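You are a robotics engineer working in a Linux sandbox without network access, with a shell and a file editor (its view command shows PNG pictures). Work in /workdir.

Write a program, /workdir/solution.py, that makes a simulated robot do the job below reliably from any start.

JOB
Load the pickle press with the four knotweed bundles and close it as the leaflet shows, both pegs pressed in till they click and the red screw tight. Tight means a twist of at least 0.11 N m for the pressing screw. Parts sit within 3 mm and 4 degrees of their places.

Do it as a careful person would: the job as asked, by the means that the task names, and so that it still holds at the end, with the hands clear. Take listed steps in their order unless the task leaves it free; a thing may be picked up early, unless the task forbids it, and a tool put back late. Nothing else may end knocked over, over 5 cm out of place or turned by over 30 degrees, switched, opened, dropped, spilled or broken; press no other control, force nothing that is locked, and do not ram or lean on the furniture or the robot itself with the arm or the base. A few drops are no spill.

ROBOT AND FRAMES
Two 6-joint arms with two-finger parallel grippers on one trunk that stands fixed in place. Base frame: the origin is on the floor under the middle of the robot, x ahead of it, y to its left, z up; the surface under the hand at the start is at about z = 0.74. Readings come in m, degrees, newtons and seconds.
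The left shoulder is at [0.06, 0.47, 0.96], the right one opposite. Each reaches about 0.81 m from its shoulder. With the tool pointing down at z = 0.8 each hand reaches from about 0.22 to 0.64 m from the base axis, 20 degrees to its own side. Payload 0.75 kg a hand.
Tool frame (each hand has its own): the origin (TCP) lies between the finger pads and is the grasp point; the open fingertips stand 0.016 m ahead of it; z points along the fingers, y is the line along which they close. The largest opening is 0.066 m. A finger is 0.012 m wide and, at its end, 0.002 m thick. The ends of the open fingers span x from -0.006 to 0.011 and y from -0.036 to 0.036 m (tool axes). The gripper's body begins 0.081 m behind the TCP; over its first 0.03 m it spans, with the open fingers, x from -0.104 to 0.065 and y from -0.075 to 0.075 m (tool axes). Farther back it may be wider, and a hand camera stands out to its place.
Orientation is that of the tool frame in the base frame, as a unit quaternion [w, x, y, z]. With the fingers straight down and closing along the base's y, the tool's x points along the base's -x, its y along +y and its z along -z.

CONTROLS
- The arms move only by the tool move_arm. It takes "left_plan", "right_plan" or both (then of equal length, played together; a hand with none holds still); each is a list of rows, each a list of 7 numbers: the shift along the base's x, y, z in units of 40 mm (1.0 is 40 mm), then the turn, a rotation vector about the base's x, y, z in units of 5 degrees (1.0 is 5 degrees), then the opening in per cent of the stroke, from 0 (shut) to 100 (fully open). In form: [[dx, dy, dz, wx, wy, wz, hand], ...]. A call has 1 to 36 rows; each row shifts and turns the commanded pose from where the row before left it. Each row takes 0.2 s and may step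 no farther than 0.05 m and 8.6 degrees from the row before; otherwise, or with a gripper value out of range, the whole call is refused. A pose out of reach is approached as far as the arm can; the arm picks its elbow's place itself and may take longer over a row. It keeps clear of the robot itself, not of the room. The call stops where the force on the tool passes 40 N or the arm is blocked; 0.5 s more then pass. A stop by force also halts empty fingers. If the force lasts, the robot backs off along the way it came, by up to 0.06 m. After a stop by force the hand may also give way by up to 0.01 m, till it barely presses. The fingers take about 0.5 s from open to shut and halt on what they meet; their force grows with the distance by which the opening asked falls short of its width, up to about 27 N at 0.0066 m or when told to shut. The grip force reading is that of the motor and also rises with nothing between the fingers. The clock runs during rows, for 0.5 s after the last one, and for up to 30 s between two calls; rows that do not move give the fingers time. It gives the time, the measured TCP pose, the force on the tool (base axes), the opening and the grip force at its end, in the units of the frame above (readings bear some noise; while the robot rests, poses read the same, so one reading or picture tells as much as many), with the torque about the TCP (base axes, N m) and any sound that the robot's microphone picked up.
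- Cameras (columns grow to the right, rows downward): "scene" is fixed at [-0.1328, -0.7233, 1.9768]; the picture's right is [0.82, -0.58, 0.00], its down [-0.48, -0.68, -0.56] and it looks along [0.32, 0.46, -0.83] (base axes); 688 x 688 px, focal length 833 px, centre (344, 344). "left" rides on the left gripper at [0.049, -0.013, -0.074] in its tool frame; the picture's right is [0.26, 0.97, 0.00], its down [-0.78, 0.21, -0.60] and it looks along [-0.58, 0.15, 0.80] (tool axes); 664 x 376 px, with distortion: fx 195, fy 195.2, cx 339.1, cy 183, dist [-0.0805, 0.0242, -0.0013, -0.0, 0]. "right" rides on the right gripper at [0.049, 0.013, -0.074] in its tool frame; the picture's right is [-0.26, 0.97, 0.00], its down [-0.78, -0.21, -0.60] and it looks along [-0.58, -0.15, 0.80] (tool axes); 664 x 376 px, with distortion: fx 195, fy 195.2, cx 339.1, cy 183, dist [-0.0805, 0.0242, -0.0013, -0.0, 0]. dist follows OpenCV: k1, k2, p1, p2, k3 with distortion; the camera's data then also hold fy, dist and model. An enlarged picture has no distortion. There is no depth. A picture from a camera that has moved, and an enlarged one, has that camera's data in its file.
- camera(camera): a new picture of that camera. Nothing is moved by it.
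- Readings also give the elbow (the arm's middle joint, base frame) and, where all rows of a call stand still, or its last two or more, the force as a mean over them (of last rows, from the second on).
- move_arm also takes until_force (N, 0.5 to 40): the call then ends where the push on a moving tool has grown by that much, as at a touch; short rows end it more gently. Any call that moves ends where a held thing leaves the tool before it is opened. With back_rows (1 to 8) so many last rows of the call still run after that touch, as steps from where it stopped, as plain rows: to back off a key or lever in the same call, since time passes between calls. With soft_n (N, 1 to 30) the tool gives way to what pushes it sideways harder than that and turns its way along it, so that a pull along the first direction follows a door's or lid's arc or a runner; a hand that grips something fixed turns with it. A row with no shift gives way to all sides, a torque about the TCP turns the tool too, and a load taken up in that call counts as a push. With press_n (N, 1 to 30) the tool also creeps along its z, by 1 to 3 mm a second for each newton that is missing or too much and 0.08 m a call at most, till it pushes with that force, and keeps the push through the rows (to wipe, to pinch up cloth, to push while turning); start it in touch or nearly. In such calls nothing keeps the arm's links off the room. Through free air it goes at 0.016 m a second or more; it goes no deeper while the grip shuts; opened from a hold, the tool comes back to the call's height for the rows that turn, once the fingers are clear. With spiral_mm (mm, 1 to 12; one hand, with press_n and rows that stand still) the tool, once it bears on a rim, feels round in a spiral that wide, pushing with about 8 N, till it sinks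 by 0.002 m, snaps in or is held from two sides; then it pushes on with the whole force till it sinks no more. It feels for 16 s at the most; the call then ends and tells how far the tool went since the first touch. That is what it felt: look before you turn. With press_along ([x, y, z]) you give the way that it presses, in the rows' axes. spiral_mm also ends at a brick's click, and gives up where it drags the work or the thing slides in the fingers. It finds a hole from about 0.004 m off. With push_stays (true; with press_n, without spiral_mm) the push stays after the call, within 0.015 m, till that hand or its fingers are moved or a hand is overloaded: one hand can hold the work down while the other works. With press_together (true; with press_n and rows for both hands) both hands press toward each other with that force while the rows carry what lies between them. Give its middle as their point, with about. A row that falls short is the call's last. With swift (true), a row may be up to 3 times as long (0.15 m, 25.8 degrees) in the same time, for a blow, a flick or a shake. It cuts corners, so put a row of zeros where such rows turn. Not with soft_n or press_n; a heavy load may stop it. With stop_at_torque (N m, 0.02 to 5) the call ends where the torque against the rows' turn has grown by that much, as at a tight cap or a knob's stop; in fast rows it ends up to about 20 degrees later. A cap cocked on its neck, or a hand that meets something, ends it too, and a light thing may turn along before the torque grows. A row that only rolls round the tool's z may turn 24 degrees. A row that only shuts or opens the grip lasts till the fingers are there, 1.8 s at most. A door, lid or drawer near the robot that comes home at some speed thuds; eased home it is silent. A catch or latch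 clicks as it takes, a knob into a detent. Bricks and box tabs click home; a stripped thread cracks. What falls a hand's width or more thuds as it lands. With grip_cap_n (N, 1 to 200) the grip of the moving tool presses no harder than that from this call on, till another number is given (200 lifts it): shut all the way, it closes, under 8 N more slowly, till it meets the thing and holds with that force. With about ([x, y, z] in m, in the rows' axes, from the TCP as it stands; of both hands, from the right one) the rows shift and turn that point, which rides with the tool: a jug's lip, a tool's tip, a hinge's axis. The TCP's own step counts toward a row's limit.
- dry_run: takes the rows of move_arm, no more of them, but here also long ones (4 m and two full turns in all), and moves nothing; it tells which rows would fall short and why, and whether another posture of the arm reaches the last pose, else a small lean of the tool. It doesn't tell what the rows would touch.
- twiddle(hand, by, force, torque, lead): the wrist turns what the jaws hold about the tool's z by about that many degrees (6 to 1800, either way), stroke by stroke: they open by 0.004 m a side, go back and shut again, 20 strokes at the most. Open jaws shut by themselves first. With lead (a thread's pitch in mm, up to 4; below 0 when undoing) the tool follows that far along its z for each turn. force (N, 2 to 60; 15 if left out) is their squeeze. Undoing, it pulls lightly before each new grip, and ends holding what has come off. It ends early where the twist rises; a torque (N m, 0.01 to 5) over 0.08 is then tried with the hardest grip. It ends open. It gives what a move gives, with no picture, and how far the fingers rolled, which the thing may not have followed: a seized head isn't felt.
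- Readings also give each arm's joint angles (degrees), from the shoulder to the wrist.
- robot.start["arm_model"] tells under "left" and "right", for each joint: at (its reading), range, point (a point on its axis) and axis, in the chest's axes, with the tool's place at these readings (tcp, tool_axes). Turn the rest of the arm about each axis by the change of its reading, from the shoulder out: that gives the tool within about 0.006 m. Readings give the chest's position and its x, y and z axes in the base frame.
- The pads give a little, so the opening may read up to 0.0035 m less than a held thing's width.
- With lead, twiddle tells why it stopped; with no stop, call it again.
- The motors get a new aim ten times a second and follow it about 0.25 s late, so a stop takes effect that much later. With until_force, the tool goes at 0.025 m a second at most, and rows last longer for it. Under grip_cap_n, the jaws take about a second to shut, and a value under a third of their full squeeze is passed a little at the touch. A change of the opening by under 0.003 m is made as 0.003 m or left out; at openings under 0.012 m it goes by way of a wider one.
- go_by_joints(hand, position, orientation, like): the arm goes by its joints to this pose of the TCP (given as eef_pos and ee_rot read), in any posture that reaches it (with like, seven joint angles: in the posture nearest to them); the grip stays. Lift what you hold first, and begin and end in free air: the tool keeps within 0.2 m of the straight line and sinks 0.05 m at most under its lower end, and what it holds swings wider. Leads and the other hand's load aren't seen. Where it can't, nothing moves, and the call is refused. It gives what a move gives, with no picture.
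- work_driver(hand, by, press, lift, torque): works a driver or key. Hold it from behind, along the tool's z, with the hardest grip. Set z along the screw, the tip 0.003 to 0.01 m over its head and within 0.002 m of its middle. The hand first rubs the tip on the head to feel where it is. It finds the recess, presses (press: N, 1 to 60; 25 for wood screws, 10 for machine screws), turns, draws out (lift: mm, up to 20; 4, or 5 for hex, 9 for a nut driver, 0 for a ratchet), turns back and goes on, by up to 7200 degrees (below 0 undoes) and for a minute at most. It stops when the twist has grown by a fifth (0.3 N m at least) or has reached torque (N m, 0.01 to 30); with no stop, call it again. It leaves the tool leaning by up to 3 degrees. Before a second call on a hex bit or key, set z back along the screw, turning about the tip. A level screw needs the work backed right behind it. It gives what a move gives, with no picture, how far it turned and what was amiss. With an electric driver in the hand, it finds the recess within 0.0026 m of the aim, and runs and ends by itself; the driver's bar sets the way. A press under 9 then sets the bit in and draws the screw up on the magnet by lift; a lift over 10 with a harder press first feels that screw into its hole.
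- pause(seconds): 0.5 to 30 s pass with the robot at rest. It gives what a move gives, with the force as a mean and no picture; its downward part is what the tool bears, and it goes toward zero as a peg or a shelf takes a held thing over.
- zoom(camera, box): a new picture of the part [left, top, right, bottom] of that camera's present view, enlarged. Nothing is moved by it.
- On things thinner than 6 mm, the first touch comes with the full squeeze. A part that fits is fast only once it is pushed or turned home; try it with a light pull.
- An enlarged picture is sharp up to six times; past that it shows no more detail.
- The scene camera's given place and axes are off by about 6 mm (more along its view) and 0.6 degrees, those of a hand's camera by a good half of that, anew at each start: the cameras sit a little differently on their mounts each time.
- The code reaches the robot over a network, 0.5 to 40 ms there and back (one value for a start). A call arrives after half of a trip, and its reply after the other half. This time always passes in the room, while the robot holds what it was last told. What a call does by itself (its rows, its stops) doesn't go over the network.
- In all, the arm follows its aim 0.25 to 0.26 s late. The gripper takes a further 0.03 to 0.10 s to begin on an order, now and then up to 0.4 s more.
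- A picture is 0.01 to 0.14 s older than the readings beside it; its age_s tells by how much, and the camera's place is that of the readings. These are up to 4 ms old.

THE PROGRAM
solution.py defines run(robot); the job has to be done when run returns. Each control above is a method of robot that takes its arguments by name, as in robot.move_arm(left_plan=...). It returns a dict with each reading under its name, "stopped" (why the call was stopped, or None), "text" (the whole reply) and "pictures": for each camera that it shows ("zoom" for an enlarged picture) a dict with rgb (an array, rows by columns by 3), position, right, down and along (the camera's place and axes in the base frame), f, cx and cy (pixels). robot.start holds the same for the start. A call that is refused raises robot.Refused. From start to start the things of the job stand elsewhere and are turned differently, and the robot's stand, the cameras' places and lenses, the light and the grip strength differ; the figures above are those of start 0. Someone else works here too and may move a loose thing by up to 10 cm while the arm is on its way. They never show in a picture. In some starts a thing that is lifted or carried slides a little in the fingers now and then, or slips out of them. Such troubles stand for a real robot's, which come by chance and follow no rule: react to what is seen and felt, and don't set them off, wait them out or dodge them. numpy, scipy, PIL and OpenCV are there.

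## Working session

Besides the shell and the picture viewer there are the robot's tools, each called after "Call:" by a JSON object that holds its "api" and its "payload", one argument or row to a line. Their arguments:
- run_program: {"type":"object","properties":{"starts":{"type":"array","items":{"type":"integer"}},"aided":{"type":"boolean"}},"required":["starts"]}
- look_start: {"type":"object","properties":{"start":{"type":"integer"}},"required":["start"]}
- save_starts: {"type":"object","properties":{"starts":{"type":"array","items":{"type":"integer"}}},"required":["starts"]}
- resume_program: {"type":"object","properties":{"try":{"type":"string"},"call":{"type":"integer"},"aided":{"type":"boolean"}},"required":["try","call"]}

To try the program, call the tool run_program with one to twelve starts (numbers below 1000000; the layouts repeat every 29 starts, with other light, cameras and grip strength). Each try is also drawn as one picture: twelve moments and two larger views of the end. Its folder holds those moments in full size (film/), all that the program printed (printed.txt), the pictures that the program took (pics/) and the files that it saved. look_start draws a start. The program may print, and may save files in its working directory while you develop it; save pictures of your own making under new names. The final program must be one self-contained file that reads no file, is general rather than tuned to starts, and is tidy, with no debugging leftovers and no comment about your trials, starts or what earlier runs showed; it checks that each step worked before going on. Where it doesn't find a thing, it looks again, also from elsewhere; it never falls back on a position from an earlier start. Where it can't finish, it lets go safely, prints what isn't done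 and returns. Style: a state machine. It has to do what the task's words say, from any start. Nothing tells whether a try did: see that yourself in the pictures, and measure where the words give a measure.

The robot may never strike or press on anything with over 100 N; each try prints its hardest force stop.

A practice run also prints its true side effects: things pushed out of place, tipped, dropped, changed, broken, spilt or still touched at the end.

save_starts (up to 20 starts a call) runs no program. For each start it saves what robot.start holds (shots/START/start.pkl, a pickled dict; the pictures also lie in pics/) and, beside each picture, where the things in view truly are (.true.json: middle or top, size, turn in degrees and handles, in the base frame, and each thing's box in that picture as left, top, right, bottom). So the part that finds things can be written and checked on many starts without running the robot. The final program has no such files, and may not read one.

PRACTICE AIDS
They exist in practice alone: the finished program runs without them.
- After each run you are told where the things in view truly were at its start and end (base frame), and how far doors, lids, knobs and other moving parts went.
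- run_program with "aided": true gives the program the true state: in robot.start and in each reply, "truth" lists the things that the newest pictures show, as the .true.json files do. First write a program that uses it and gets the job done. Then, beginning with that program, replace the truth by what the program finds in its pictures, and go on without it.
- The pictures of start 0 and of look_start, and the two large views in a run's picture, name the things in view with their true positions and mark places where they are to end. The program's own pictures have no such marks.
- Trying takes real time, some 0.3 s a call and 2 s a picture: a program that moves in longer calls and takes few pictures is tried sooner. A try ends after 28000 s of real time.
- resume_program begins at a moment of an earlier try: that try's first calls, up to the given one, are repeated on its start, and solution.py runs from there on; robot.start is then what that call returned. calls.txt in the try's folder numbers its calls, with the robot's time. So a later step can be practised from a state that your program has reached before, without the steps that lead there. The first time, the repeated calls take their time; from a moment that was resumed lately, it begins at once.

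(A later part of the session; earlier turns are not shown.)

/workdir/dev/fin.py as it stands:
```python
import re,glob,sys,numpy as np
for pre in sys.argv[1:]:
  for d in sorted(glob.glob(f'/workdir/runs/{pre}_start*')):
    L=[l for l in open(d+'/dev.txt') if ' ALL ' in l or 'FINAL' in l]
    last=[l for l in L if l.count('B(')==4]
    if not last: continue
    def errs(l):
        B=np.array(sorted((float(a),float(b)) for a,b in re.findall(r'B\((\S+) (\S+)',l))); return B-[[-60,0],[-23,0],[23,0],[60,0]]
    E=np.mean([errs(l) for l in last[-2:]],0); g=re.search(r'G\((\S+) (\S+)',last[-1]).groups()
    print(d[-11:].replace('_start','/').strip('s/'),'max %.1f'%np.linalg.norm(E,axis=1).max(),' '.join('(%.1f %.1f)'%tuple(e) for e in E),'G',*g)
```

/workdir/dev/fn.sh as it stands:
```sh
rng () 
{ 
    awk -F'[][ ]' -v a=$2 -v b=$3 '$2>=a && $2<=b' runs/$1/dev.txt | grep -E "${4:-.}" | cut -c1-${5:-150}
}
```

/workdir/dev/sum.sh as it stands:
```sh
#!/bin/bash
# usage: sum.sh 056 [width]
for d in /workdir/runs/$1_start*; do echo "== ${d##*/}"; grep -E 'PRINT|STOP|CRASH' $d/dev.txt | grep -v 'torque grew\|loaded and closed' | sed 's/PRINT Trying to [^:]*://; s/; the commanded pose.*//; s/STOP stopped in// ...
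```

```bash
cd /workdir; python3 dev/fin.py 065; dev/sum.sh 065 100
```

```text
65/100 max 2.5 (-2.5 0.1) (-0.5 0.7) (0.1 1.3) (0.6 1.0) G -2.0 0.1
65/106 max 2.3 (2.2 -0.7) (0.9 -0.6) (0.7 0.6) (2.0 0.9) G 0.6 1.9
65/110 max 2.8 (-2.5 -1.2) (0.0 0.0) (0.6 -0.4) (0.1 -0.9) G -1.0 -0.0
65/111 max 0.5 (0.0 -0.5) (0.0 0.2) (-0.5 -0.2) (0.1 0.5) G -1.0 0.0
65/112 max 2.0 (-2.0 -0.2) (-0.6 0.0) (-0.1 -0.2) (0.4 -0.6) G 0.0 0.0
065/87 max 1.1 (0.9 0.5) (-0.1 0.9) (0.0 0.6) (0.1 -0.9) G 0.0 0.0
065/88 max 2.2 (0.0 1.1) (0.5 -0.4) (0.0 -0.6) (2.1 0.9) G -1.0 -1.0
065/89 max 1.6 (-0.9 -1.3) (-0.2 -1.6) (-0.6 -1.4) (-0.2 -1.0) G 0.4 -2.2
065/92 max 1.8 (1.8 0.1) (-0.6 -0.7) (0.1 0.5) (-0.7 1.4) G 0.0 0.0
065/95 max 2.3 (-2.1 -0.2) (-0.1 1.3) (-0.4 0.2) (-1.3 -1.9) G -1.9 -1.2
== 065_start100
[141 170]  the tub met something on the way down
[148 182]  the tub met something on the way down
[373 462]  the bundle does not sit in its place
[616 788]  row 4 (right hand): the held thing left the tool
[617 789]  the lid slipped out of the fingers
G(-2.0 0.1 4 y0 t0) B(-24.0 0.8 22 y0 t0) B(60.1 0.9 22 y1 t0) B(23.1 1.2 22 y-1 t0) B(-63.0 0.2 22 y0 t0) 
== 065_start106
[241 287]  the left hand has no free way
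[241 287]  the left hand has no free way
[255 347]  the fingers met something on the way to the bundle
[456 632]  the bundle does not come to its place
[505 682]  the bundle does not sit in its place
[553 756]  the bundle does not come to its place
[846 1188]  the fingers met something on the way to the peg
[856 1208]  the fingers met something on the way to the peg
G(0.6 1.9 4 y0 t0) B(61.7 1.0 22 y3 t0) B(-57.6 -1.2 22 y0 t0) B(-22.1 -0.9 22 y1 t0) B(24.0 0.4 22 y0 t0) 
== 065_start110
[278 358]  the bundle does not sit in its place
[447 591]  the bundle does not sit in its place
[516 696]  row 6 (right hand): the held thing left the tool
[517 696]  the plate slipped out of the fingers
G(-1.0 -0.0 4 y0 t0) B(23.0 -0.2 22 y1 t0) B(60.1 -0.9 22 y-1 t0) B(-63.0 -1.2 22 y1 t0) B(-23.0 0.2 22 y1 t0) 
== 065_start111
[263 332]  the bundle does not sit in its place
[377 478]  the bundle does not sit in its place
G(-1.0 0.0 4 y0 t0) B(-23.0 0.8 22 y1 t0) B(60.1 0.9 22 y0 t0) B(22.0 0.2 22 y1 t0) B(-60.0 0.1 22 y0 t0) 
== 065_start112
[288 348]  the bundle does not sit in its place
[491 634]  the tub is not to be seen
G(0.0 0.0 4 y1 t0) B(-23.8 -0.4 22 y-1 t0) B(-61.6 -0.4 22 y0 t0) B(22.8 -1.3 22 y0 t0) B(60.5 -1.3 22 y1 t0) 
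== 065_start87
[307 386]  the bundle does not sit in its place
[671 896]  the fingers did not close on the peg as they should
[926 1266]  the fingers met something on the way to the screw
G(0.0 0.0 4 y0 t0) B(60.1 -0.9 22 y-1 t0) B(-59.1 0.9 22 y-1 t0) B(23.0 0.8 22 y0 t0) B(-23.1 1.2 22 y0 t0) 
== 065_start88
[261 330]  the bundle does not sit in its place
[279 359]  the bundle is not where it was
[565 769]  row 2 (right hand): it sank and bears again, or is held from two sides
G(-1.0 -1.0 4 y0 t0) B(62.1 0.8 22 y0 t0) B(-60.0 1.1 22 y-1 t0) B(23.0 -0.8 22 y1 t0) B(-23.0 -0.2 22 y0 t123) 
== 065_start89
[108 135]  the grid caught on the tub
[155 188]  the grid caught on the tub
[318 378]  the bundle does not sit in its place
[380 449]  the bundle does not sit in its place
[641 794]  the tub is not to be seen
[661 822]  the plate caught on the tub
[685 858]  the plate caught on the tub
[884 1188]  the tub is not where it was
[908 1205]  the tub is not where it was
[1030 1382]  the tub is not to be seen
[1138 1527]  the fingers met something on the way to the screw
[1289 1706]  the screw did not find its hole
[1304 1726]  the tub is not where it was
G(0.4 -2.2 4 y0 t0) B(59.9 -1.6 22 y1 t123) B(-60.7 -1.3 22 y0 t0) B(22.5 -1.3 22 y0 t0) B(-23.4 -1.6 22 y0 t0) 
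== 065_start92
[135 186]  row 5 (left hand): the held thing left the tool
[136 186]  the grid slipped out of the fingers
[180 250]  row 3 (left hand): the held thing left the tool
[181 250]  the grid slipped out of the fingers
[283 396]  row 6 (left hand): the held thing left the tool
[284 397]  the bundle slipped out of the fingers
[351 478]  the bundle does not sit in its place
[420 574]  the bundle does not sit in its place
[505 678]  the bundle does not sit in its place
[565 753]  the bundle does not sit in its place
G(0.0 0.0 4 y0 t0) B(-58.2 0.1 22 y1 t57) B(58.8 1.2 22 y1 t0) B(23.1 0.5 22 y0 t0) B(-24.0 -0.9 22 y1 t0) 
== 065_start95
[266 352]  the bundle does not sit in its place
[651 931]  the peg has slid in the fingers
[755 1083]  the peg has slid in the fingers
G(-1.9 -1.2 4 y1 t0) B(58.4 -1.9 22 y-1 t0) B(22.1 -0.1 22 y1 t0) B(-62.2 -0.4 22 y2 t0) B(-23.2 1.0 22 y1 t0) 
```

```bash
cd /workdir; for s in 100 110 106 112; do echo == $s; grep -E "REVIEW|ALL" runs/065_start$s/dev.txt | cut -c1-175; done
```

```text
== 100
[219 277] REVIEW True grid [-1.  -0.5  3.9] yaw -0.1 tilt 0.1 TRUE [-2.  0.  4.] yaw -1 tilt 0
[219 277] ALL G(-2.0 0.0 4 y-1 t0)
[293 366] REVIEW True bundle [61.3  0.6 21.6] yaw 1.0 tilt 0.1 TRUE [61.   1.1 22. ] yaw 1 tilt 0
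[293 366] ALL G(-1.0 -0.0 4 y0 t0) B(61.0 1.1 22 y1 t0)
[373 462] REVIEW False bundle [-57.7   0.1  21.6] yaw -0.0 tilt 0.0 TRUE [-58.  -0.  22.] yaw 0 tilt 0
[373 462] ALL G(-1.0 -0.0 4 y0 t0) B(61.0 1.1 22 y1 t0) B(-58.0 -0.0 22 y0 t0)
[379 474] REVIEW False bundle [-58.1  -0.2  21.7] yaw 1.1 tilt 0.2 TRUE [-58.  -0.  22.] yaw 0 tilt 0
[379 474] ALL G(-1.0 -0.0 4 y0 t0) B(61.0 1.1 22 y1 t0) B(-58.0 -0.0 22 y0 t0)
[425 531] REVIEW True bundle [-61.   -0.9  21.6] yaw 0.6 tilt 0.2 TRUE [-62.   -1.1  22. ] yaw 0 tilt 0
[425 531] ALL G(-2.0 -1.0 4 y0 t0) B(60.0 1.0 22 y2 t0) B(-62.0 -1.1 22 y0 t0)
[471 595] REVIEW True bundle [23.   0.2 21.6] yaw -0.5 tilt 0.3 TRUE [23.   0.4 22. ] yaw -1 tilt 0
[471 595] ALL G(-2.0 -1.0 4 y0 t0) B(60.0 1.0 22 y2 t0) B(23.0 0.4 22 y-1 t0) B(-62.0 -1.1 22 y0 t0)
[520 663] REVIEW True bundle [-23.2   0.2  21.6] yaw 0.2 tilt 0.0 TRUE [-23.   -0.4  22. ] yaw 0 tilt 0
[520 663] ALL G(-2.0 -1.0 4 y0 t0) B(-23.0 -0.4 22 y0 t0) B(60.0 1.0 22 y2 t0) B(23.0 0.4 22 y-1 t0) B(-62.0 -1.1 22 y0 t0)
[525 676] REVIEW True bundle [-62.   -0.7  21.8] yaw 0.5 tilt 0.1 TRUE [-62.   -1.1  22. ] yaw 0 tilt 0
[525 676] ALL G(-2.0 -1.0 4 y0 t0) B(-23.0 -0.4 22 y0 t0) B(60.0 1.0 22 y2 t0) B(23.0 0.4 22 y-1 t0) B(-62.0 -1.1 22 y0 t0)
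[527 676] REVIEW True bundle [-23.3   0.2  21.7] yaw -0.1 tilt 0.2 TRUE [-23.   -0.4  22. ] yaw 0 tilt 0
[527 676] ALL G(-2.0 -1.0 4 y0 t0) B(-23.0 -0.4 22 y0 t0) B(60.0 1.0 22 y2 t0) B(23.0 0.4 22 y-1 t0) B(-62.0 -1.1 22 y0 t0)
[529 676] REVIEW True bundle [23.   1.  21.7] yaw -0.7 tilt 0.1 TRUE [23.   0.4 22. ] yaw -1 tilt 0
[529 676] ALL G(-2.0 -1.0 4 y0 t0) B(-23.0 -0.4 22 y0 t0) B(60.0 1.0 22 y2 t0) B(23.0 0.4 22 y-1 t0) B(-62.0 -1.1 22 y0 t0)
[531 676] REVIEW True bundle [60.6  0.8 21.7] yaw 1.4 tilt 0.1 TRUE [60.  1. 22.] yaw 2 tilt 0
[531 676] ALL G(-2.0 -1.0 4 y0 t0) B(-23.0 -0.4 22 y0 t0) B(60.0 1.0 22 y2 t0) B(23.0 0.4 22 y-1 t0) B(-62.0 -1.1 22 y0 t0)
[598 757] REVIEW True plate [-0.7 -0.1 35.3] yaw 0.4 tilt 0.2 TRUE [ 0.   0.  35.5] yaw 0 tilt 0
[598 757] ALL G(-2.0 -0.0 4 y0 t0) B(-23.0 0.6 22 y0 t0) B(61.0 1.1 22 y1 t0) B(23.0 1.4 22 y-1 t0) B(-62.0 -0.1 22 y0 t0) P(0.0 0.0 35 y0 t0)
== 110
[143 201] REVIEW True grid [-0.4  0.5  4.1] yaw 0.0 tilt 0.1 TRUE [0. 0. 4.] yaw 0 tilt 0
[143 201] ALL G(0.0 0.0 4 y0 t0)
[226 292] REVIEW True bundle [61.1 -1.  21.5] yaw -1.4 tilt 0.2 TRUE [61.1 -0.8 22. ] yaw -1 tilt 0
[226 292] ALL G(0.0 0.0 4 y0 t0) B(61.1 -0.8 22 y-1 t0)
[278 358] REVIEW False bundle [-56.    0.4  21.8] yaw -0.0 tilt 0.2 TRUE [-56.   -0.9  22. ] yaw 0 tilt 0
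[278 358] ALL G(0.0 0.0 4 y0 t0) B(61.1 -0.8 22 y-1 t0) B(-56.0 -0.9 22 y0 t0)
[284 370] REVIEW False bundle [-56.8  -0.9  21.6] yaw 1.3 tilt 0.4 TRUE [-56.   -0.9  22. ] yaw 0 tilt 0
[284 370] ALL G(0.0 0.0 4 y0 t0) B(61.1 -0.8 22 y-1 t0) B(-56.0 -0.9 22 y0 t0)
[338 428] REVIEW True bundle [-61.4  -0.3  21.9] yaw -0.8 tilt 0.4 TRUE [-61.   -1.2  22. ] yaw 0 tilt 0
[338 428] ALL G(-1.0 -0.1 4 y0 t0) B(60.1 -0.9 22 y-1 t0) B(-61.0 -1.2 22 y0 t0)
[399 516] REVIEW True bundle [23.4 -0.3 21.7] yaw 0.2 tilt 0.2 TRUE [24.   0.3 22. ] yaw 1 tilt 0
[399 516] ALL G(-1.0 -0.1 4 y0 t0) B(24.0 0.3 22 y1 t0) B(60.1 -0.9 22 y-1 t0) B(-61.0 -1.2 22 y0 t0)
[447 591] REVIEW False bundle [-25.7  -0.4  21.5] yaw -0.9 tilt 0.2 TRUE [-25.   -0.3  22. ] yaw -1 tilt 0
[447 591] ALL G(-1.0 -0.1 4 y0 t0) B(24.0 0.3 22 y1 t0) B(60.1 -0.9 22 y-1 t0) B(-61.0 -1.2 22 y0 t0) B(-25.0 -0.3 22 y-1 t0)
[453 604] REVIEW False bundle [-25.6   0.1  21.7] yaw -1.2 tilt 0.0 TRUE [-25.   -0.3  22. ] yaw -1 tilt 0
[453 604] ALL G(-1.0 -0.1 4 y0 t0) B(24.0 0.3 22 y1 t0) B(60.1 -0.9 22 y-1 t0) B(-61.0 -1.2 22 y0 t0) B(-25.0 -0.3 22 y-1 t0)
[490 652] REVIEW True bundle [-22.8   0.2  21.3] yaw 0.6 tilt 0.1 TRUE [-23.   -0.2  22. ] yaw 1 tilt 0
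[490 652] ALL G(-1.0 -0.1 4 y0 t0) B(24.0 0.3 22 y1 t0) B(60.1 -0.9 22 y-1 t0) B(-62.0 -1.2 22 y1 t0) B(-23.0 -0.2 22 y1 t0)
[495 666] REVIEW True bundle [-23.1  -0.1  21.7] yaw 0.7 tilt 0.2 TRUE [-23.   -0.2  22. ] yaw 1 tilt 0
[495 666] ALL G(-1.0 -0.1 4 y0 t0) B(24.0 0.3 22 y1 t0) B(60.1 -0.9 22 y-1 t0) B(-62.0 -1.2 22 y1 t0) B(-23.0 -0.2 22 y1 t0)
[497 666] REVIEW True bundle [23.3 -0.  21.7] yaw 0.5 tilt 0.1 TRUE [24.   0.3 22. ] yaw 1 tilt 0
[497 666] ALL G(-1.0 -0.1 4 y0 t0) B(24.0 0.3 22 y1 t0) B(60.1 -0.9 22 y-1 t0) B(-62.0 -1.2 22 y1 t0) B(-23.0 -0.2 22 y1 t0)
[499 666] REVIEW True bundle [-62.3  -0.4  21.8] yaw 0.3 tilt 0.1 TRUE [-62.   -1.2  22. ] yaw 1 tilt 0
[499 666] ALL G(-1.0 -0.1 4 y0 t0) B(24.0 0.3 22 y1 t0) B(60.1 -0.9 22 y-1 t0) B(-62.0 -1.2 22 y1 t0) B(-23.0 -0.2 22 y1 t0)
[501 666] REVIEW True bundle [60.1 -0.9 21.7] yaw -1.4 tilt 0.1 TRUE [60.1 -0.9 22. ] yaw -1 tilt 0
[501 666] ALL G(-1.0 -0.1 4 y0 t0) B(24.0 0.3 22 y1 t0) B(60.1 -0.9 22 y-1 t0) B(-62.0 -1.2 22 y1 t0) B(-23.0 -0.2 22 y1 t0)
[589 779] REVIEW True plate [-1.8 -1.7 35.3] yaw -0.3 tilt 0.5 TRUE [-0.9 -1.1 35.5] yaw 0 tilt 0
[589 779] ALL G(-1.0 -0.1 4 y0 t0) B(24.1 -0.7 22 y1 t0) B(60.1 -0.9 22 y-1 t0) B(-62.0 -1.2 22 y1 t0) B(-23.0 -0.2 22 y1 t0) P(-0.9 -1.1 36 y0 t0)
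== 106
[241 287] REVIEW True grid [-1.   1.8  4. ] yaw 0.0 tilt 0.0 TRUE [-0.3  2.2  4. ] yaw 0 tilt 0
[241 287] ALL G(-0.3 2.2 4 y0 t0)
[330 435] REVIEW True bundle [60.3  0.5 21.6] yaw 1.5 tilt 0.3 TRUE [60.1  0.5 22. ] yaw 2 tilt 0
[330 435] ALL G(-1.3 2.5 4 y0 t0) B(60.1 0.5 22 y2 t0)
[397 538] REVIEW True bundle [-59.   -0.4  21.5] yaw 0.0 tilt 0.1 TRUE [-58.8   0.2  22. ] yaw 0 tilt 0
[397 538] ALL G(-0.3 2.2 4 y0 t0) B(61.0 0.1 22 y2 t0) B(-58.8 0.2 22 y0 t0)
[505 682] REVIEW False bundle [25.5 -1.9 21.4] yaw 0.9 tilt 0.1 TRUE [25.6 -2.  22. ] yaw 1 tilt 0
[505 682] ALL G(-0.3 2.2 4 y0 t0) B(61.0 0.1 22 y2 t0) B(-58.8 0.2 22 y0 t0) B(25.6 -2.0 22 y1 t0)
[512 701] REVIEW False bundle [25.7 -1.9 21.7] yaw 1.1 tilt 0.2 TRUE [25.6 -2.  22. ] yaw 1 tilt 0
[512 701] ALL G(-0.3 2.2 4 y0 t0) B(61.0 0.1 22 y2 t0) B(-58.8 0.2 22 y0 t0) B(25.6 -2.0 22 y1 t0)
[587 795] REVIEW True bundle [23.4  0.1 21.6] yaw 0.0 tilt 0.0 TRUE [23.4  0.8 22. ] yaw 0 tilt 0
[587 795] ALL G(0.6 1.9 4 y0 t0) B(62.3 0.8 22 y2 t0) B(-57.9 -0.1 22 y0 t0) B(23.4 0.8 22 y0 t0)
[649 875] REVIEW True bundle [-22.7  -0.6  21.6] yaw 0.9 tilt 0.1 TRUE [-22.1  -0.2  22. ] yaw 1 tilt 0
[649 875] ALL G(0.6 1.9 4 y0 t0) B(62.3 0.8 22 y2 t0) B(-57.9 -0.1 22 y0 t0) B(-22.1 -0.2 22 y1 t0) B(23.4 0.8 22 y0 t0)
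[654 891] REVIEW True bundle [-22.9  -0.7  21.7] yaw 0.5 tilt 0.4 TRUE [-22.1  -0.2  22. ] yaw 1 tilt 0
[654 891] ALL G(0.6 1.9 4 y0 t0) B(62.3 0.8 22 y2 t0) B(-57.9 -0.1 22 y0 t0) B(-22.1 -0.2 22 y1 t0) B(23.4 0.8 22 y0 t0)
[656 891] REVIEW True bundle [-58.3  -0.3  21.7] yaw -0.1 tilt 0.2 TRUE [-57.9  -0.1  22. ] yaw 0 tilt 0
[656 891] ALL G(0.6 1.9 4 y0 t0) B(62.3 0.8 22 y2 t0) B(-57.9 -0.1 22 y0 t0) B(-22.1 -0.2 22 y1 t0) B(23.4 0.8 22 y0 t0)
[658 891] REVIEW True bundle [61.1  0.9 21.7] yaw 2.1 tilt 0.1 TRUE [62.3  0.8 22. ] yaw 2 tilt 0
[658 891] ALL G(0.6 1.9 4 y0 t0) B(62.3 0.8 22 y2 t0) B(-57.9 -0.1 22 y0 t0) B(-22.1 -0.2 22 y1 t0) B(23.4 0.8 22 y0 t0)
[660 891] REVIEW True bundle [23.2  0.5 21.7] yaw 0.2 tilt 0.1 TRUE [23.4  0.8 22. ] yaw 0 tilt 0
[660 891] ALL G(0.6 1.9 4 y0 t0) B(62.3 0.8 22 y2 t0) B(-57.9 -0.1 22 y0 t0) B(-22.1 -0.2 22 y1 t0) B(23.4 0.8 22 y0 t0)
[737 996] REVIEW True plate [ 0.9 -0.4 35.2] yaw 0.2 tilt 0.4 TRUE [ 1.  -0.3 35.5] yaw 0 tilt 0
[737 996] ALL G(0.6 1.9 4 y0 t0) B(62.3 0.8 22 y2 t0) B(-57.9 -0.1 22 y0 t0) B(-22.1 -0.2 22 y1 t0) B(23.4 0.8 22 y0 t0) P(1.0 -0.3 36 y0 t0)
== 112
[131 154] REVIEW True grid [-0.5 -0.1  4. ] yaw 0.5 tilt 0.1 TRUE [0. 0. 4.] yaw 0 tilt 0
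[131 154] ALL G(0.0 0.0 4 y0 t0)
[207 245] REVIEW True bundle [59.9 -0.3 21.8] yaw 1.2 tilt 0.2 TRUE [60.5 -1.3 22. ] yaw 1 tilt 0
[207 245] ALL G(0.0 0.0 4 y0 t0) B(60.5 -1.3 22 y1 t0)
[288 348] REVIEW False bundle [-56.9   0.2  21.8] yaw -0.1 tilt 0.1 TRUE [-57.1  -0.9  22. ] yaw 0 tilt 0
[288 348] ALL G(0.0 0.0 4 y0 t0) B(-57.1 -0.9 22 y0 t0) B(60.5 -1.3 22 y1 t0)
[294 360] REVIEW False bundle [-55.7  -0.6  21.7] yaw 0.1 tilt 0.1 TRUE [-57.1  -0.9  22. ] yaw 0 tilt 0
[294 360] ALL G(0.0 0.0 4 y0 t0) B(-57.1 -0.9 22 y0 t0) B(60.5 -1.3 22 y1 t0)
[331 404] REVIEW True bundle [-61.7   0.2  21.9] yaw -0.5 tilt 0.1 TRUE [-61.6  -0.4  22. ] yaw -1 tilt 0
[331 404] ALL G(0.0 0.0 4 y0 t0) B(-61.6 -0.4 22 y-1 t0) B(60.5 -1.3 22 y1 t0)
[392 488] REVIEW True bundle [23.5 -0.6 21.6] yaw 0.5 tilt 0.1 TRUE [23.3 -0.4 22. ] yaw 1 tilt 0
[392 488] ALL G(0.0 0.0 4 y0 t0) B(-61.6 -0.4 22 y-1 t0) B(23.3 -0.4 22 y1 t0) B(60.5 -1.3 22 y1 t0)
[454 576] REVIEW True bundle [-23.6  -0.7  21.6] yaw 0.0 tilt 0.1 TRUE [-23.8  -0.4  22. ] yaw 0 tilt 0
[454 576] ALL G(0.0 0.0 4 y0 t0) B(-23.8 -0.4 22 y0 t0) B(-61.6 -0.4 22 y-1 t0) B(23.3 -0.4 22 y1 t0) B(60.5 -1.3 22 y1 t0)
[459 592] REVIEW True bundle [-23.6  -0.1  21.7] yaw -0.5 tilt 0.3 TRUE [-23.8  -0.4  22. ] yaw 0 tilt 0
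[459 592] ALL G(0.0 0.0 4 y0 t0) B(-23.8 -0.4 22 y0 t0) B(-61.6 -0.4 22 y-1 t0) B(23.3 -0.4 22 y1 t0) B(60.5 -1.3 22 y1 t0)
[461 592] REVIEW True bundle [23.5 -0.2 21.7] yaw 0.6 tilt 0.2 TRUE [23.3 -0.4 22. ] yaw 1 tilt 0
[461 592] ALL G(0.0 0.0 4 y0 t0) B(-23.8 -0.4 22 y0 t0) B(-61.6 -0.4 22 y-1 t0) B(23.3 -0.4 22 y1 t0) B(60.5 -1.3 22 y1 t0)
[463 592] REVIEW True bundle [-62.   -0.1  21.7] yaw -0.4 tilt 0.1 TRUE [-61.6  -0.4  22. ] yaw -1 tilt 0
[463 592] ALL G(0.0 0.0 4 y0 t0) B(-23.8 -0.4 22 y0 t0) B(-61.6 -0.4 22 y-1 t0) B(23.3 -0.4 22 y1 t0) B(60.5 -1.3 22 y1 t0)
[465 592] REVIEW True bundle [60.2 -0.3 21.7] yaw 1.3 tilt 0.0 TRUE [60.5 -1.3 22. ] yaw 1 tilt 0
[465 592] ALL G(0.0 0.0 4 y0 t0) B(-23.8 -0.4 22 y0 t0) B(-61.6 -0.4 22 y-1 t0) B(23.3 -0.4 22 y1 t0) B(60.5 -1.3 22 y1 t0)
[539 689] REVIEW True plate [ 1.7  0.1 35.2] yaw -0.1 tilt 0.5 TRUE [ 1.9  1.2 35.5] yaw 0 tilt 0
[539 689] ALL G(-0.8 0.5 4 y0 t0) B(-23.3 0.4 22 y0 t0) B(-62.4 0.1 22 y-1 t0) B(23.0 1.0 22 y1 t0) B(60.2 0.1 22 y1 t0) P(1.9 1.2 36 y0 t0)
```

```bash
cd /workdir; cat dev/rel3.py | head -40; python3 dev/rel3.py 065 | cut -c1-150 | head -80
```

```text
import re,glob,sys,numpy as np
rows=[]
num=r'\[\s*(-?[\d.]+)\s+(-?[\d.]+)\s+(-?[\d.]+)\s*\]'
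for pre in sys.argv[1:]:
  for d in sorted(glob.glob(f'/workdir/runs/{pre}_start*')):
    took=sight=laid=None; g0=(0,0)
    L=open(d+'/dev.txt').read().split('\n')
    for i,l in enumerate(L):
        if 'TOOK bundle' in l: took=l.split('TOOK bundle ')[1].replace('yaw lean roll ','').split(); laid=None
        m=re.search('SIGHT bundle '+num+'.*TRUE '+num,l)
        if m: sight=np.array(m.groups(),float)
        m=re.search('LAID '+num+' grasp '+num,l)
        if m and took: laid=np.array(m.groups(),float)
        m=re.search('REVIEW (\w+) bundle '+num+r' yaw (\S+).*TRUE '+num,l)
        mg=re.search(r'ALL G\((\S+) (\S+)',L[i+1]) if i+1<len(L) else None
        if m and laid is not None:
            v=np.array(m.groups()[1:],float); s=np.sign(v[0]); seat=60.5 if abs(v[0])>42 else 23
            g=tuple(map(float,mg.groups())) if mg else g0
            rows.append((seat,abs(int(took[3])),d[-11:].replace('_start','/').strip('s/'),took[0][0],int(took[2]),int(took[3]),'aim %.1f z%.0f'%(s*laid[0]-seat,laid[2]),'held est %.1f %.1f true %.1f %.1f'%(s*sight[0]-seat,sight[1],s*sight[3]-seat,sight[4]),'-> est %.1f %.1f true %.1f %.1f'%(s*v[0]-seat,v[1],s*v[4]-seat,v[5]),'grid %.1f %.1f'%(s*(g[0]-g0[0]),g[1]-g0[1]),'gy %.0f'%laid[4],m.group(1)[0]))
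            laid=None
        if 'REVIEW' in l and mg: g0=tuple(map(float,mg.groups()))
for r in sorted(rows): print(r[0],*r[2:])
23 065/87 l -8 0 aim 0.0 z43 held est 0.6 0.4 true 1.0 0.6 -> est 0.8 0.9 true 1.0 0.6 grid -0.0 0.0 gy -1 T
23 065/87 l 0 0 aim 0.0 z40 held est -0.1 0.3 true -1.0 0.4 -> est -0.5 -0.0 true -1.0 0.4 grid 0.0 0.0 gy -2 T
23 065/88 l 0 0 aim 0.0 z43 held est 0.5 0.3 true 1.0 -0.4 -> est 0.5 0.1 true 0.0 -0.4 grid 0.0 0.0 gy -3 T
23 065/88 l 8 0 aim 0.0 z43 held est -0.2 -0.2 true 0.0 -0.6 -> est -1.0 -0.4 true -1.0 -0.6 grid -0.0 0.0 gy 4 T
23 065/89 l 0 0 aim 0.0 z43 held est -0.4 0.1 true -0.2 -0.5 -> est -0.1 0.4 true -0.2 -0.5 grid -0.0 0.0 gy 2 T
23 065/89 l 0 0 aim 0.0 z43 held est 0.4 -0.6 true -0.4 -0.5 -> est -0.8 -0.4 true -1.4 -0.2 grid 0.0 0.0 gy -4 T
23 065/92 l 0 0 aim 0.0 z40 held est 0.5 -0.6 true 0.1 0.5 -> est 0.1 -0.2 true 0.1 0.5 grid 0.0 0.0 gy 3 T
23 065/92 l 8 0 aim 0.0 z43 held est 0.4 0.2 true 0.4 0.4 -> est 0.3 0.1 true 0.4 0.4 grid -0.0 0.0 gy 4 T
23 065/95 l 0 0 aim 0.0 z43 held est -0.7 -0.3 true -1.0 0.0 -> est -0.9 -0.2 true -1.0 0.0 grid 0.0 0.0 gy -2 T
23 065/95 l 8 0 aim 0.0 z43 held est -0.3 0.6 true 0.0 1.0 -> est 0.2 0.9 true 0.0 1.0 grid -0.0 0.0 gy -5 T
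23 65/100 l -8 0 aim 0.0 z40 held est 0.5 0.2 true 1.0 -0.4 -> est 0.2 0.2 true 0.0 -0.4 grid -0.0 0.0 gy -2 T
23 65/100 l 0 0 aim 0.0 z40 held est 0.8 0.4 true 0.0 0.4 -> est 0.0 0.2 true 0.0 0.4 grid 0.0 0.0 gy -4 T
23 65/106 l 16 0 aim 0.0 z43 held est -1.2 -1.7 true -0.5 -2.0 -> est 2.5 -1.9 true 2.6 -2.0 grid 0.0 0.0 gy 6 F
23 65/106 l 24 0 aim 0.0 z43 held est 0.2 -0.1 true -0.9 -0.2 -> est -0.3 -0.6 true -0.9 -0.2 grid -0.0 0.0 gy 7 T
23 65/106 r 8 0 aim 0.0 z40 held est 0.1 0.4 true 0.4 0.8 -> est 0.4 0.1 true 0.4 0.8 grid 0.9 -0.3 gy 27 T
23 65/110 l 0 0 aim 0.0 z40 held est -0.4 -0.4 true -1.0 -0.2 -> est -0.2 0.2 true 0.0 -0.2 grid -0.0 0.0 gy 28 T
23 65/110 l 0 0 aim 0.0 z40 held est 0.1 -0.5 true 1.1 -0.7 -> est 0.4 -0.3 true 1.0 0.3 grid 0.0 0.0 gy 2 T
23 65/110 l 8 0 aim 0.0 z43 held est -0.4 -0.3 true 0.0 -0.2 -> est 2.7 -0.4 true 2.0 -0.3 grid -0.0 0.0 gy 3 F
23 65/111 l 0 0 aim 0.0 z40 held est -0.8 -0.0 true 0.0 0.6 -> est 0.3 -0.1 true 0.0 0.6 grid -0.0 0.0 gy 4 T
23 65/111 l 0 0 aim 0.0 z43 held est -0.2 -0.3 true -1.0 -0.6 -> est -0.5 -0.5 true -1.0 0.4 grid 0.0 0.0 gy -2 T
23 65/112 l 0 0 aim 0.0 z43 held est 0.2 -0.5 true 0.3 -0.4 -> est 0.5 -0.6 true 0.3 -0.4 grid 0.0 0.0 gy -3 T
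23 65/112 l 0 0 aim 0.0 z43 held est 0.5 -0.5 true 0.8 -0.4 -> est 0.6 -0.7 true 0.8 -0.4 grid -0.0 0.0 gy -2 T
60.5 065/87 l 0 -23 aim -2.2 z33 held est -2.4 -0.3 true -4.5 -1.0 -> est -1.4 -0.2 true -1.5 -1.0 grid -1.0 -0.0 gy -3 T
60.5 065/87 l 0 -23 aim -3.0 z33 held est -2.9 -1.3 true -2.5 -2.0 -> est 1.3 -1.5 true 1.6 -2.9 grid 0.0 -1.0 gy -2 F
60.5 065/87 l 0 -23 aim -3.1 z33 held est -2.6 -0.2 true -1.5 -0.0 -> est -1.9 -0.7 true -0.5 -0.0 grid -0.0 0.0 gy -0 T
60.5 065/88 l 0 23 aim -2.2 z33 held est -2.3 0.7 true -2.5 1.0 -> est -0.9 1.0 true -0.5 1.0 grid -0.0 0.0 gy -3 T
60.5 065/88 l 0 23 aim -3.9 z33 held est -3.9 0.4 true -3.5 0.0 -> est 1.2 0.9 true 1.5 0.9 grid 0.0 0.0 gy -3 F
60.5 065/89 l 0 -23 aim -2.2 z33 held est -0.3 0.6 true -2.5 1.0 -> est 0.0 1.8 true -0.4 1.5 grid 1.0 -0.2 gy -3 F
60.5 065/89 l 0 -23 aim -2.2 z33 held est -2.0 0.2 true -2.5 1.0 -> est -1.1 1.2 true -0.6 0.5 grid 1.0 -0.2 gy -2 T
60.5 065/89 l 0 -23 aim -2.2 z33 held est -2.4 -0.1 true -4.5 1.5 -> est -3.1 0.9 true -3.5 1.2 grid 0.0 0.0 gy -3 F
60.5 065/89 l 0 -23 aim -3.3 z33 held est -3.0 0.5 true -3.7 -0.3 -> est 0.0 -0.3 true 0.4 -0.3 grid 0.3 -1.0 gy -1 T
60.5 065/92 l 0 -23 aim -2.2 z33 held est -1.4 0.7 true -1.7 1.2 -> est -0.8 1.9 true -0.7 1.5 grid 0.0 0.0 gy 2 F
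60.5 065/92 l 0 -23 aim -2.2 z33 held est -2.6 0.5 true -2.9 1.3 -> est -2.6 -0.0 true -2.9 1.3 grid -0.0 0.0 gy 3 F
60.5 065/92 l 0 -23 aim -3.3 z33 held est -3.2 0.2 true 3.4 -0.2 -> est 2.8 -0.3 true 3.1 0.8 grid 0.0 0.0 gy 3 F
60.5 065/92 l 0 -23 aim -3.6 z33 held est -3.4 0.6 true -4.8 2.0 -> est -5.3 0.5 true -6.1 1.4 grid -0.0 0.0 gy 3 F
60.5 065/95 l 8 -23 aim -2.2 z33 held est -1.9 0.5 true -0.5 1.0 -> est 1.0 0.1 true 1.5 1.0 grid 1.0 0.0 gy -4 T
60.5 065/95 l 8 -23 aim -3.4 z33 held est -2.8 0.8 true -3.5 1.0 -> est -2.6 1.0 true -2.5 1.0 grid -0.0 0.0 gy -5 F
60.5 065/95 l 8 23 aim -3.6 z33 held est -4.1 -0.2 true -5.5 -1.0 -> est -0.3 -1.1 true 0.5 -2.0 grid 0.0 0.0 gy 4 T
60.5 65/100 l 0 -23 aim -2.2 z33 held est -1.8 -0.5 true -1.5 -1.0 -> est 0.5 -0.9 true 1.5 -1.1 grid 1.0 -1.0 gy 3 T
60.5 65/100 l 0 -23 aim -2.2 z33 held est -1.8 0.3 true -1.5 -0.0 -> est -2.8 0.1 true -2.5 -0.0 grid -0.0 0.0 gy 5 F
60.5 65/100 l 0 23 aim -2.7 z33 held est -1.3 1.3 true -2.5 1.0 -> est 0.8 0.6 true 0.5 1.1 grid 1.0 -0.0 gy 4 T
60.5 65/106 l -16 -23 aim -2.2 z33 held est -2.2 -0.0 true -1.7 0.2 -> est -1.5 -0.4 true -1.7 0.2 grid -1.0 -0.3 gy -1 T
60.5 65/106 l -16 23 aim -2.4 z33 held est -2.7 0.9 true -3.3 1.4 -> est -0.2 0.5 true -0.4 0.5 grid -1.0 0.3 gy -2 T
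60.5 65/110 l 0 23 aim -2.2 z33 held est -1.5 -0.1 true -1.4 -0.1 -> est 0.9 -0.3 true 0.5 -1.2 grid 1.0 -0.1 gy -2 T
60.5 65/110 l 0 23 aim -2.8 z33 held est -1.8 -0.5 true -2.4 -1.0 -> est 0.6 -1.0 true 0.6 -0.8 grid 0.0 0.0 gy 4 T
60.5 65/110 l 0 23 aim -3.9 z33 held est -4.5 -0.0 true -4.5 -0.9 -> est -4.5 0.4 true -4.5 -0.9 grid -0.0 0.0 gy -3 F
60.5 65/111 l 0 -23 aim -2.2 z33 held est -1.9 -0.2 true -1.5 -0.0 -> est -0.8 -0.9 true -0.5 -0.0 grid 1.0 0.0 gy 2 T
60.5 65/111 l 0 -23 aim -3.9 z33 held est -3.7 0.2 true -3.5 0.0 -> est -4.7 -0.0 true -4.5 1.0 grid -0.0 0.0 gy 2 F
60.5 65/111 l 0 23 aim -2.2 z33 held est -2.0 0.6 true -2.5 0.0 -> est -0.3 0.4 true -0.5 0.0 grid 1.0 -1.0 gy 3 T
60.5 65/111 l 0 23 aim -3.2 z33 held est -3.4 -0.2 true -4.5 -1.0 -> est -5.1 -0.9 true -5.5 -1.0 grid 0.0 0.0 gy 1 F
60.5 65/112 l 0 -23 aim -2.3 z33 held est -2.5 -0.6 true -2.2 -1.1 -> est -0.6 -0.3 true 0.0 -1.3 grid 0.0 0.0 gy -2 T
60.5 65/112 l 0 23 aim -2.2 z33 held est -1.7 -0.2 true -2.0 -1.2 -> est 1.2 0.2 true 1.1 -0.4 grid -0.0 0.0 gy 2 T
60.5 65/112 l 0 23 aim -3.9 z33 held est -3.5 0.2 true -3.4 -0.9 -> est -3.6 0.2 true -3.4 -0.9 grid -0.0 0.0 gy 4 F/workdir/dev/rel3.py:14: SyntaxWarning: invalid escape sequence '\w'
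  m=re.search('REVIEW (\w+) bundle '+num+r' yaw (\S+).*TRUE '+num,l)
```

```bash
cd /workdir; . dev/fn.sh; rng 065_start89 80 200 'PRINT|SIGHT|line|lowered|TOOK|WATCH|STATE|REVIEW' 170
```

```text
[80 92] TOOK grid left yaw lean roll 90 9 0 cost 0.5
[82 96] WATCHER right
[91 112] SIGHT grid [ 0.2 -0.7 86.9] yaw -1.9 tilt 3.8 TRUE [ 0.5 -2.2 88. ] yaw -2 tilt 5
[98 121] SIGHT grid [-1.3  0.4 77.8] yaw 0.2 tilt 0.5 TRUE [-1.2 -0.7 78. ] yaw 0 tilt 1
[105 128] SIGHT grid [-0.4  0.8 76.4] yaw 0.2 tilt 0.2 TRUE [ 0.  0. 77.] yaw 0 tilt 0
[106 132] line left [401.2 126.6 833.4] lag [ 0.4 -0.9  0.3] F [0.0, -1.1, 2.5] w 11.0
[107 134] line left [402.3 125.4 831.3] lag [-0.7  0.3 -3.6] F [-1.4, 1.5, 7.1] w 11.0
[107 134] lowered 56.6
[108 135] line left [402.5 128.1 844.7] lag [-0.2 -2.7  1.6] F [1.0, -0.8, -3.8] w 11.0
[108 135] PRINT Trying to put the grid into the tub: the grid caught on the tub
[109 137] line left [402.  129.3 852.7] lag [ 0.5 -1.2  2. ] F [-0.5, -0.6, -3.5] w 11.0
[110 140] STATE GRID t 314 cpu 56
[113 141] WATCHER right
[120 148] SIGHT grid [-1.6 -1.5 85.3] yaw -0.2 tilt 1.9 TRUE [-1.6 -2.7 85. ] yaw -1 tilt 2
[127 156] SIGHT grid [ 1.4  2.4 76.4] yaw 0.4 tilt 0.3 TRUE [ 1.4  1.7 76. ] yaw 0 tilt 0
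[134 164] SIGHT grid [-0.8 -1.5 77.2] yaw -0.1 tilt 0.0 TRUE [ 0.  0. 77.] yaw 0 tilt 0
[142 174] SIGHT grid [ 0.3 -1.4 77. ] yaw -0.2 tilt 0.2 TRUE [ 1.  -0.2 76. ] yaw -1 tilt 0
[147 178] SIGHT grid [ 0.1  1.7 76.4] yaw 0.3 tilt 0.2 TRUE [ 0.4  1.9 76. ] yaw 0 tilt 0
[152 182] SIGHT grid [ 0.2  0.3 76.5] yaw 0.2 tilt 0.1 TRUE [ 1.  -0.2 76. ] yaw 0 tilt 0
[153 184] line left [401.6 125.7 834.2] lag [-0.6  0.2 -0.8] F [0.0, -1.1, 1.2] w 11.0
[154 186] line left [401.7 125.1 832.4] lag [-0.7  0.8 -5. ] F [0.8, -1.4, 7.5] w 11.0
[154 186] lowered 58.0
[155 188] line left [401.2 126.2 845.1] lag [ 0.5 -1.1  2.3] F [0.1, -0.7, -4.2] w 11.0
[155 188] PRINT Trying to put the grid into the tub: the grid caught on the tub
[156 189] line left [400.9 126.6 853.1] lag [ 0.3 -0.4  2. ] F [1.4, -1.9, -3.0] w 11.0
[158 195] STATE GRID t 391 cpu 68
[161 199] WATCHER right
[169 206] SIGHT grid [-0.4 -0.4 84.7] yaw -0.2 tilt 0.8 TRUE [-0.2 -1.  84. ] yaw -1 tilt 1
[176 215] SIGHT grid [ 0.3  1.4 76.3] yaw -0.0 tilt 0.3 TRUE [ 0.2  1.  76. ] yaw 0 tilt 0
[184 224] SIGHT grid [-1.6 -2.  77. ] yaw -0.0 tilt 0.2 TRUE [-1.2 -0.7 77. ] yaw 0 tilt 0
[192 234] SIGHT grid [-0.1  1.6 76.5] yaw 0.3 tilt 0.1 TRUE [ 0.2  1.  76. ] yaw 0 tilt 0
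[200 244] SIGHT grid [-0.6  0.8 76.7] yaw 0.2 tilt 0.2 TRUE [ 0.  0. 77.] yaw 0 tilt 0
```

```bash
cd /workdir; . dev/fn.sh; rng 065_start89 870 915 'PRINT|SIGHT|measure|UNSEEN|TOOK|WATCH|STATE|REVIEW|FOUND|travel|examine' 170; rng 065_start100 125 165 'PRINT|SIGHT|measure|line|lowered|UNSEEN|TOOK|WATCH|STATE|REVIEW|FOUND|travel|examine' 170
```

```text
[871 1172]  measure left peg span 4/9 match 0.82 mk 0.00 shown 0.66 surp 0.8 [-0.3  0.  -1.   0.7  1.   1.3] err [-6.7 -1.3 -1.5] yaw -1.5
[871 1172] TOOK peg left yaw lean roll -90 32 0 cost 5.5
[872 1178] travel right [ 0.43 -0.01  1.  ] q [ 48.  47.  50.  13.  59. -29.] bias [ -1.4 -15.7   0.9   2.5   1.    2.6]
[873 1178]  measure right tub span 32/5 match 1.00 mk 1.00 shown 0.64 surp 1.8 [-0.4  4.9  5.5  2.   0.6 -2.1] err [-3.6  4.1  4.6] yaw -2.5
[873 1178] WATCHER right
[875 1188] travel left [0.43 0.21 0.87] q [-17.  60. 113. -91.  44. 138.] bias [ 5.6  3.  -2.9 -1.1  2.5  3. ]
[876 1188]  measure left tub span 42/6 match 0.65 mk 1.00 shown 0.96 surp 1.0 [-1.2  1.9 -5.2 -0.2  0.7  0.4] err [-4.5  1.  -5.3] yaw -0.8
[876 1188]   UNSEEN left tub
[882 1188]  measure left tub span 25/4 match 0.65 mk 1.00 shown 0.96 surp 1.0 [ 11.2 -10.9  -5.6   0.7   0.9  -0.5] err [-4.   0.  -5.6] yaw -0.9
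[882 1188] examine tub -0.23 [0.39 0.13 0.74]
[883 1188]  measure left tub span 25/4 match 0.65 mk 1.00 shown 0.96 surp 1.0 [-22.2 -24.4  -6.2   0.5   0.8  -0.4] err [-3.1 -1.7 -6.2] yaw -0.8
[883 1188] examine tub -0.23 [0.43 0.14 0.74]
[884 1188]  measure left tub span 25/4 match 0.38 mk 0.00 shown 0.96 surp 1.7 [ -9.8 -30.6 -12.3   1.4   0.1   1.2] err [ 44.7   2.8 -12.3] yaw 0.8
[884 1188] examine tub -0.50 [0.46 0.15 0.74]
[884 1188] PRINT Trying to press both pegs in till they click: the tub is not where it was
[885 1192] travel left [0.31 0.3  0.89] q [ -5.  81. 139. -86.  51. 146.] bias [ 5.6  3.  -2.9 -1.1  2.5  3. ]
[886 1196] travel right [ 0.09 -0.25  1.  ] q [ 82. 101. 113.  -0.  78.   2.] bias [ -0.3 -14.2  -0.1   1.1   0.7   3.9]
[892 1196]  measure scene tub span 25/4 match 0.97 mk 0.89 shown 0.87 surp 0.4 [ 2.9 -2.7 -1.8  0.   0.  -0.4] err [-2.6 -3.3 -1.8] yaw -0.8
[892 1196] examine tub 0.09 [0.4  0.12 0.74]
[893 1196]  measure scene tub span 25/4 match 0.98 mk 0.92 shown 0.87 surp 0.5 [-14.8  -8.6  -1.7   0.    0.   -0.4] err [-2.6 -3.3 -1.7] yaw -0.8
[893 1196] examine tub 0.10 [0.42 0.13 0.74]
[893 1196] FOUND scene tub [0.4  0.12 0.74] err [-3.  -2.4 -0. ] yaw -0.7
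[893 1196] STATE PEGS t 1577 cpu 302
[894 1196]  measure left peg span 6/9 match 0.80 mk 0.00 shown 0.66 surp 0.8 [ 0.6 -0.8 -0.   0.2  0.  -0. ] err [ 0.8 -2.3 -6.1] yaw -75.0
[895 1202] travel right [ 0.43 -0.01  1.  ] q [ 48.  48.  52.  15.  57. -30.] bias [ -0.2 -14.3  -0.1   1.1   0.7   3.9]
[896 1202]  measure right tub span 17/3 match 0.97 mk 0.93 shown 0.90 surp 1.1 [-2.   0.   1.6  0.8  0.3 -0.2] err [-5.  -2.4  1.6] yaw -1.0
[896 1202] WATCHER right
[897 1205] travel left [0.42 0.22 0.87] q [-17.  59. 114. -92.  45. 139.] bias [ 6.2  4.3 -2.9 -1.1  2.5  3.1]
[898 1205]  measure left tub span 49/6 match 0.63 mk 0.00 shown 0.96 surp 1.0 [ 0.8  2.4 -6.2  0.4  0.7  0.1] err [-2.5 -0.2 -6.2] yaw -0.7
[898 1205]   UNSEEN left tub
[904 1205]  measure left tub span 25/4 match 0.63 mk 0.00 shown 0.96 surp 0.8 [ 11.6 -13.7  -5.4   0.6   0.9  -0.5] err [-3.5  1.4 -5.4] yaw -0.9
[904 1205] examine tub -0.25 [0.39 0.14 0.74]
[905 1205]  measure left tub span 25/4 match 0.62 mk 0.00 shown 0.96 surp 0.9 [-11.9 -19.8  -5.5   0.6   0.9  -0.5] err [-3.5  1.3 -5.5] yaw -0.9
[905 1205] examine tub -0.26 [0.41 0.14 0.74]
[906 1205]  measure left tub span 25/4 match 0.63 mk 0.00 shown 0.96 surp 1.0 [34.1 -8.  -5.6  0.6  0.9 -0.5] err [-3.5  1.2 -5.6] yaw -0.9
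[906 1205] examine tub -0.25 [0.37 0.13 0.74]
[907 1205]  measure left tub span 25/4 match 0.50 mk 0.00 shown 0.97 surp 1.2 [-21.8 -14.2  -2.4   1.7   1.4  -0.9] err [ 3.2 12.8 -2.4] yaw -1.2
[907 1205] examine tub -0.38 [0.43 0.15 0.74]
[908 1205]  measure left tub span 25/4 match 0.25 mk 0.00 shown 0.97 surp 0.7 [19.1 11.   4.9 -0.4  0.3  5.3] err [79.5 42.7  4.9] yaw -0.3
[908 1205] examine tub -0.63 [0.47 0.15 0.74]
[908 1205] PRINT Trying to press both pegs in till they click: the tub is not where it was
[909 1209] travel left [0.31 0.3  0.89] q [ -5.  80. 140. -87.  52. 147.] bias [ 6.2  4.3 -2.9 -1.1  2.5  3.1]
[910 1214] travel right [ 0.09 -0.25  1.  ] q [ 83. 102. 113.   0.  79.   3.] bias [  0.6 -11.9   0.1   0.5   0.5   4. ]
[125 137]  measure right tub span 4/1 match 0.94 mk 0.00 shown 0.54 surp 1.7 [-1.2  0.8  0.5 -0.  -0.   0.1] err [ 0.4 -1.8  0.5] yaw 1.3
[128 143] line right [ 417.9 -101.5  809.4] lag [ 0.1 -0.2 -0.8] F [-3.5, -4.2, 2.1] w 26.0
[129 144] line right [ 420.1 -102.1  802. ] lag [ 0.4  0.5 -1. ] F [-3.2, -3.4, 1.0] w 26.0
[130 144]  measure right tub span 4/1 match 0.92 mk 0.00 shown 0.47 surp 0.7 [-0.3  0.3 -0.2  0.1  0.1 -0.1] err [ 1.2 -2.2 -0.2] yaw 1.0
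[132 148] line right [ 420.2 -105.2  820.8] lag [0.4 3.5 6.2] F [-0.9, 0.7, -0.8] w 3.6
[133 148]  measure right tub span 4/5 match 0.42 mk 0.00 shown 0.29 surp 2.0 [-1.   0.  -1.9  1.7  0.6  0. ] err [ 1.6 -0.9 14.2] yaw 1.5
[133 148]   UNSEEN right tub
[133 148] TOOK tub right yaw lean roll -180 18 0 cost 1.3
[135 161] travel right [0.35 0.04 0.83] q [ 59.  32.  52.  11.  55. 141.] bias [ 6.9 -9.9 -1.4 -0.   1.7 -3.3]
[136 161]  measure right tub span 4/5 match 0.30 mk 0.00 shown 0.26 surp 1.6 [ 0.1  0.2 -0.6 -1.3  0.6 -2. ] err [ 0.1 -3.3 22.4] yaw -0.5
[136 161]   UNSEEN right tub
[139 166]  measure right tub span 4/5 match 0.32 mk 0.00 shown 0.28 surp 1.2 [ 0.2 -0.  -1.2  0.   1.3 -0.2] err [ 4.3 -2.5 15.9] yaw -0.1
[139 166]   UNSEEN right tub
[140 168] line right [352.8  46.1 818.6] lag [-0.5 -1.6 -8.6] F [-2.9, -7.0, 11.3] w 3.5
[140 168] lowered 16.6
[141 170] line right [349.8  44.2 824.4] lag [2.5 0.3 9.6] F [0.0, 0.5, -5.4] w 3.5
[141 170] PRINT Trying to stand the tub within easy reach: the tub met something on the way down
[141 170] STATE TUB t 416 cpu 89
[142 170]  measure right tub span 4/5 match 0.28 mk 0.00 shown 0.27 surp 1.3 [ 0.  -0.4 -0.4 -0.3  0.6 -1.9] err [ 0.3 -5.8 18.5] yaw -1.1
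[142 170]   UNSEEN right tub
[143 176] travel right [0.35 0.02 0.83] q [ 57.  36.  61.  12.  51. 138.] bias [ 6.9 -9.9 -1.4 -0.   1.7 -3.3]
[144 176]  measure right tub span 4/5 match 0.30 mk 0.00 shown 0.27 surp 1.0 [ 0.1 -0.4 -0.1  0.4  0.9 -1. ] err [ 2.  -4.8 20.3] yaw 0.3
[144 176]   UNSEEN right tub
[146 178]  measure right tub span 4/5 match 0.49 mk 0.00 shown 0.28 surp 1.4 [ 0.2  0.2 -1.   1.1  1.4 -0.6] err [ 5.  -3.8 16. ] yaw 0.3
[146 178]   UNSEEN right tub
[147 180] line right [356.8  15.1 818.5] lag [-5.1  0.8 -8.5] F [-4.8, -10.7, 14.9] w 3.5
[147 180] lowered 16.5
[148 182] line right [351.5  13.5 824.1] lag [0.2 2.4 9.9] F [0.5, 0.7, -5.6] w 3.5
[148 182] PRINT Trying to stand the tub within easy reach: the tub met something on the way down
[148 182] STATE TUB t 443 cpu 95
[149 182]  measure right tub span 4/5 match 0.26 mk 0.00 shown 0.27 surp 0.8 [ 0.2  0.3 -0.1 -0.5  0.7 -0.8] err [ 0.9 -4.5 18.7] yaw -0.5
[149 182]   UNSEEN right tub
[150 188] travel right [ 0.35 -0.01  0.83] q [ 55.  41.  70.  13.  48. 135.] bias [ 6.9 -9.9 -1.4 -0.   1.7 -3.3]
[151 188]  measure right tub span 4/5 match 0.27 mk 0.00 shown 0.27 surp 1.0 [ 0.1 -0.5 -0.3  0.6  0.9 -1. ] err [ 2.  -5.  20.7] yaw 0.3
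[151 188]   UNSEEN right tub
[153 191]  measure right tub span 4/5 match 0.39 mk 0.00 shown 0.29 surp 3.7 [ 0.4 -0.3 -5.6  0.2  1.3 -0. ] err [ 4.3 -3.8 11.9] yaw 0.1
[154 193] line right [351.3 -12.1 825.2] lag [0.9 1.9 4.2] F [-4.1, -4.6, -0.9] w 3.5
[155 194] line right [352.5 -11.4 822.8] lag [-0.3  1.2  2.6] F [-0.6, -2.5, 1.4] w 3.5
[156 196] line right [352.1 -12.4 818.7] lag [0.1 2.2 2.7] F [0.0, -1.6, 4.1] w 3.5
[157 198] line right [352.2 -12.2 818.6] lag [-0.   2.  -0.2] F [-0.2, -3.4, 8.8] w 3.5
[158 199] line right [353.9 -11.6 818.3] lag [-1.7  1.4 -2.9] F [-0.7, -3.8, 11.8] w 3.5
[159 201] line right [354.5 -11.5 818.4] lag [-2.3  1.3 -6. ] F [-2.1, -5.6, 14.4] w 3.5
[159 201] lowered -3.0
[160 202] line right [352.6 -11.7 821.2] lag [1.9 0.2 0. ] F [2.7, 5.8, 2.3] w 3.5
[162 205] line right [351.  -26.3 858. ] lag [2.1 0.7 6. ] F [2.4, 4.7, -2.7] w 26.5
[163 208] travel right [0.35 0.01 0.86] q [ 57.  39.  60.  12.  55. 138.] bias [ 6.9 -9.9  1.4 -0.   1.8 -3.3]
[164 208]  measure right tub span 11/12 match 0.89 mk 0.94 shown 0.79 surp 1.2 [ 1.4  3.5  0.5  0.4 -0.4  0.1] err [ 4.9 -3.   0.5] yaw 0.5
[164 208] STATE GRID t 476 cpu 102
[165 215] travel right [ 0.1  -0.25  1.  ] q [ 82. 102. 113.  -0.  78.   2.] bias [  6.8 -10.3   0.8  -0.5   1.9  -3.4]
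```

```bash
cd /workdir; ls runs/065_start89/v | grep -E "^0(876|898|64[01]|1030|1304)|BAD" | head -40
```

```text
0640_left_plate.jpg
0641_left_tub_BAD.jpg
0653_left_tub_BAD.jpg
0658_left_tub_BAD.jpg
0675_left_tub_BAD.jpg
0682_left_tub_BAD.jpg
0728_left_tub_BAD.jpg
0842_right_peg_BAD.jpg
0844_right_peg_BAD.jpg
0847_right_peg_BAD.jpg
0876_left_tub_BAD.jpg
0898_left_tub_BAD.jpg
1297_right_tub_BAD.jpg
```

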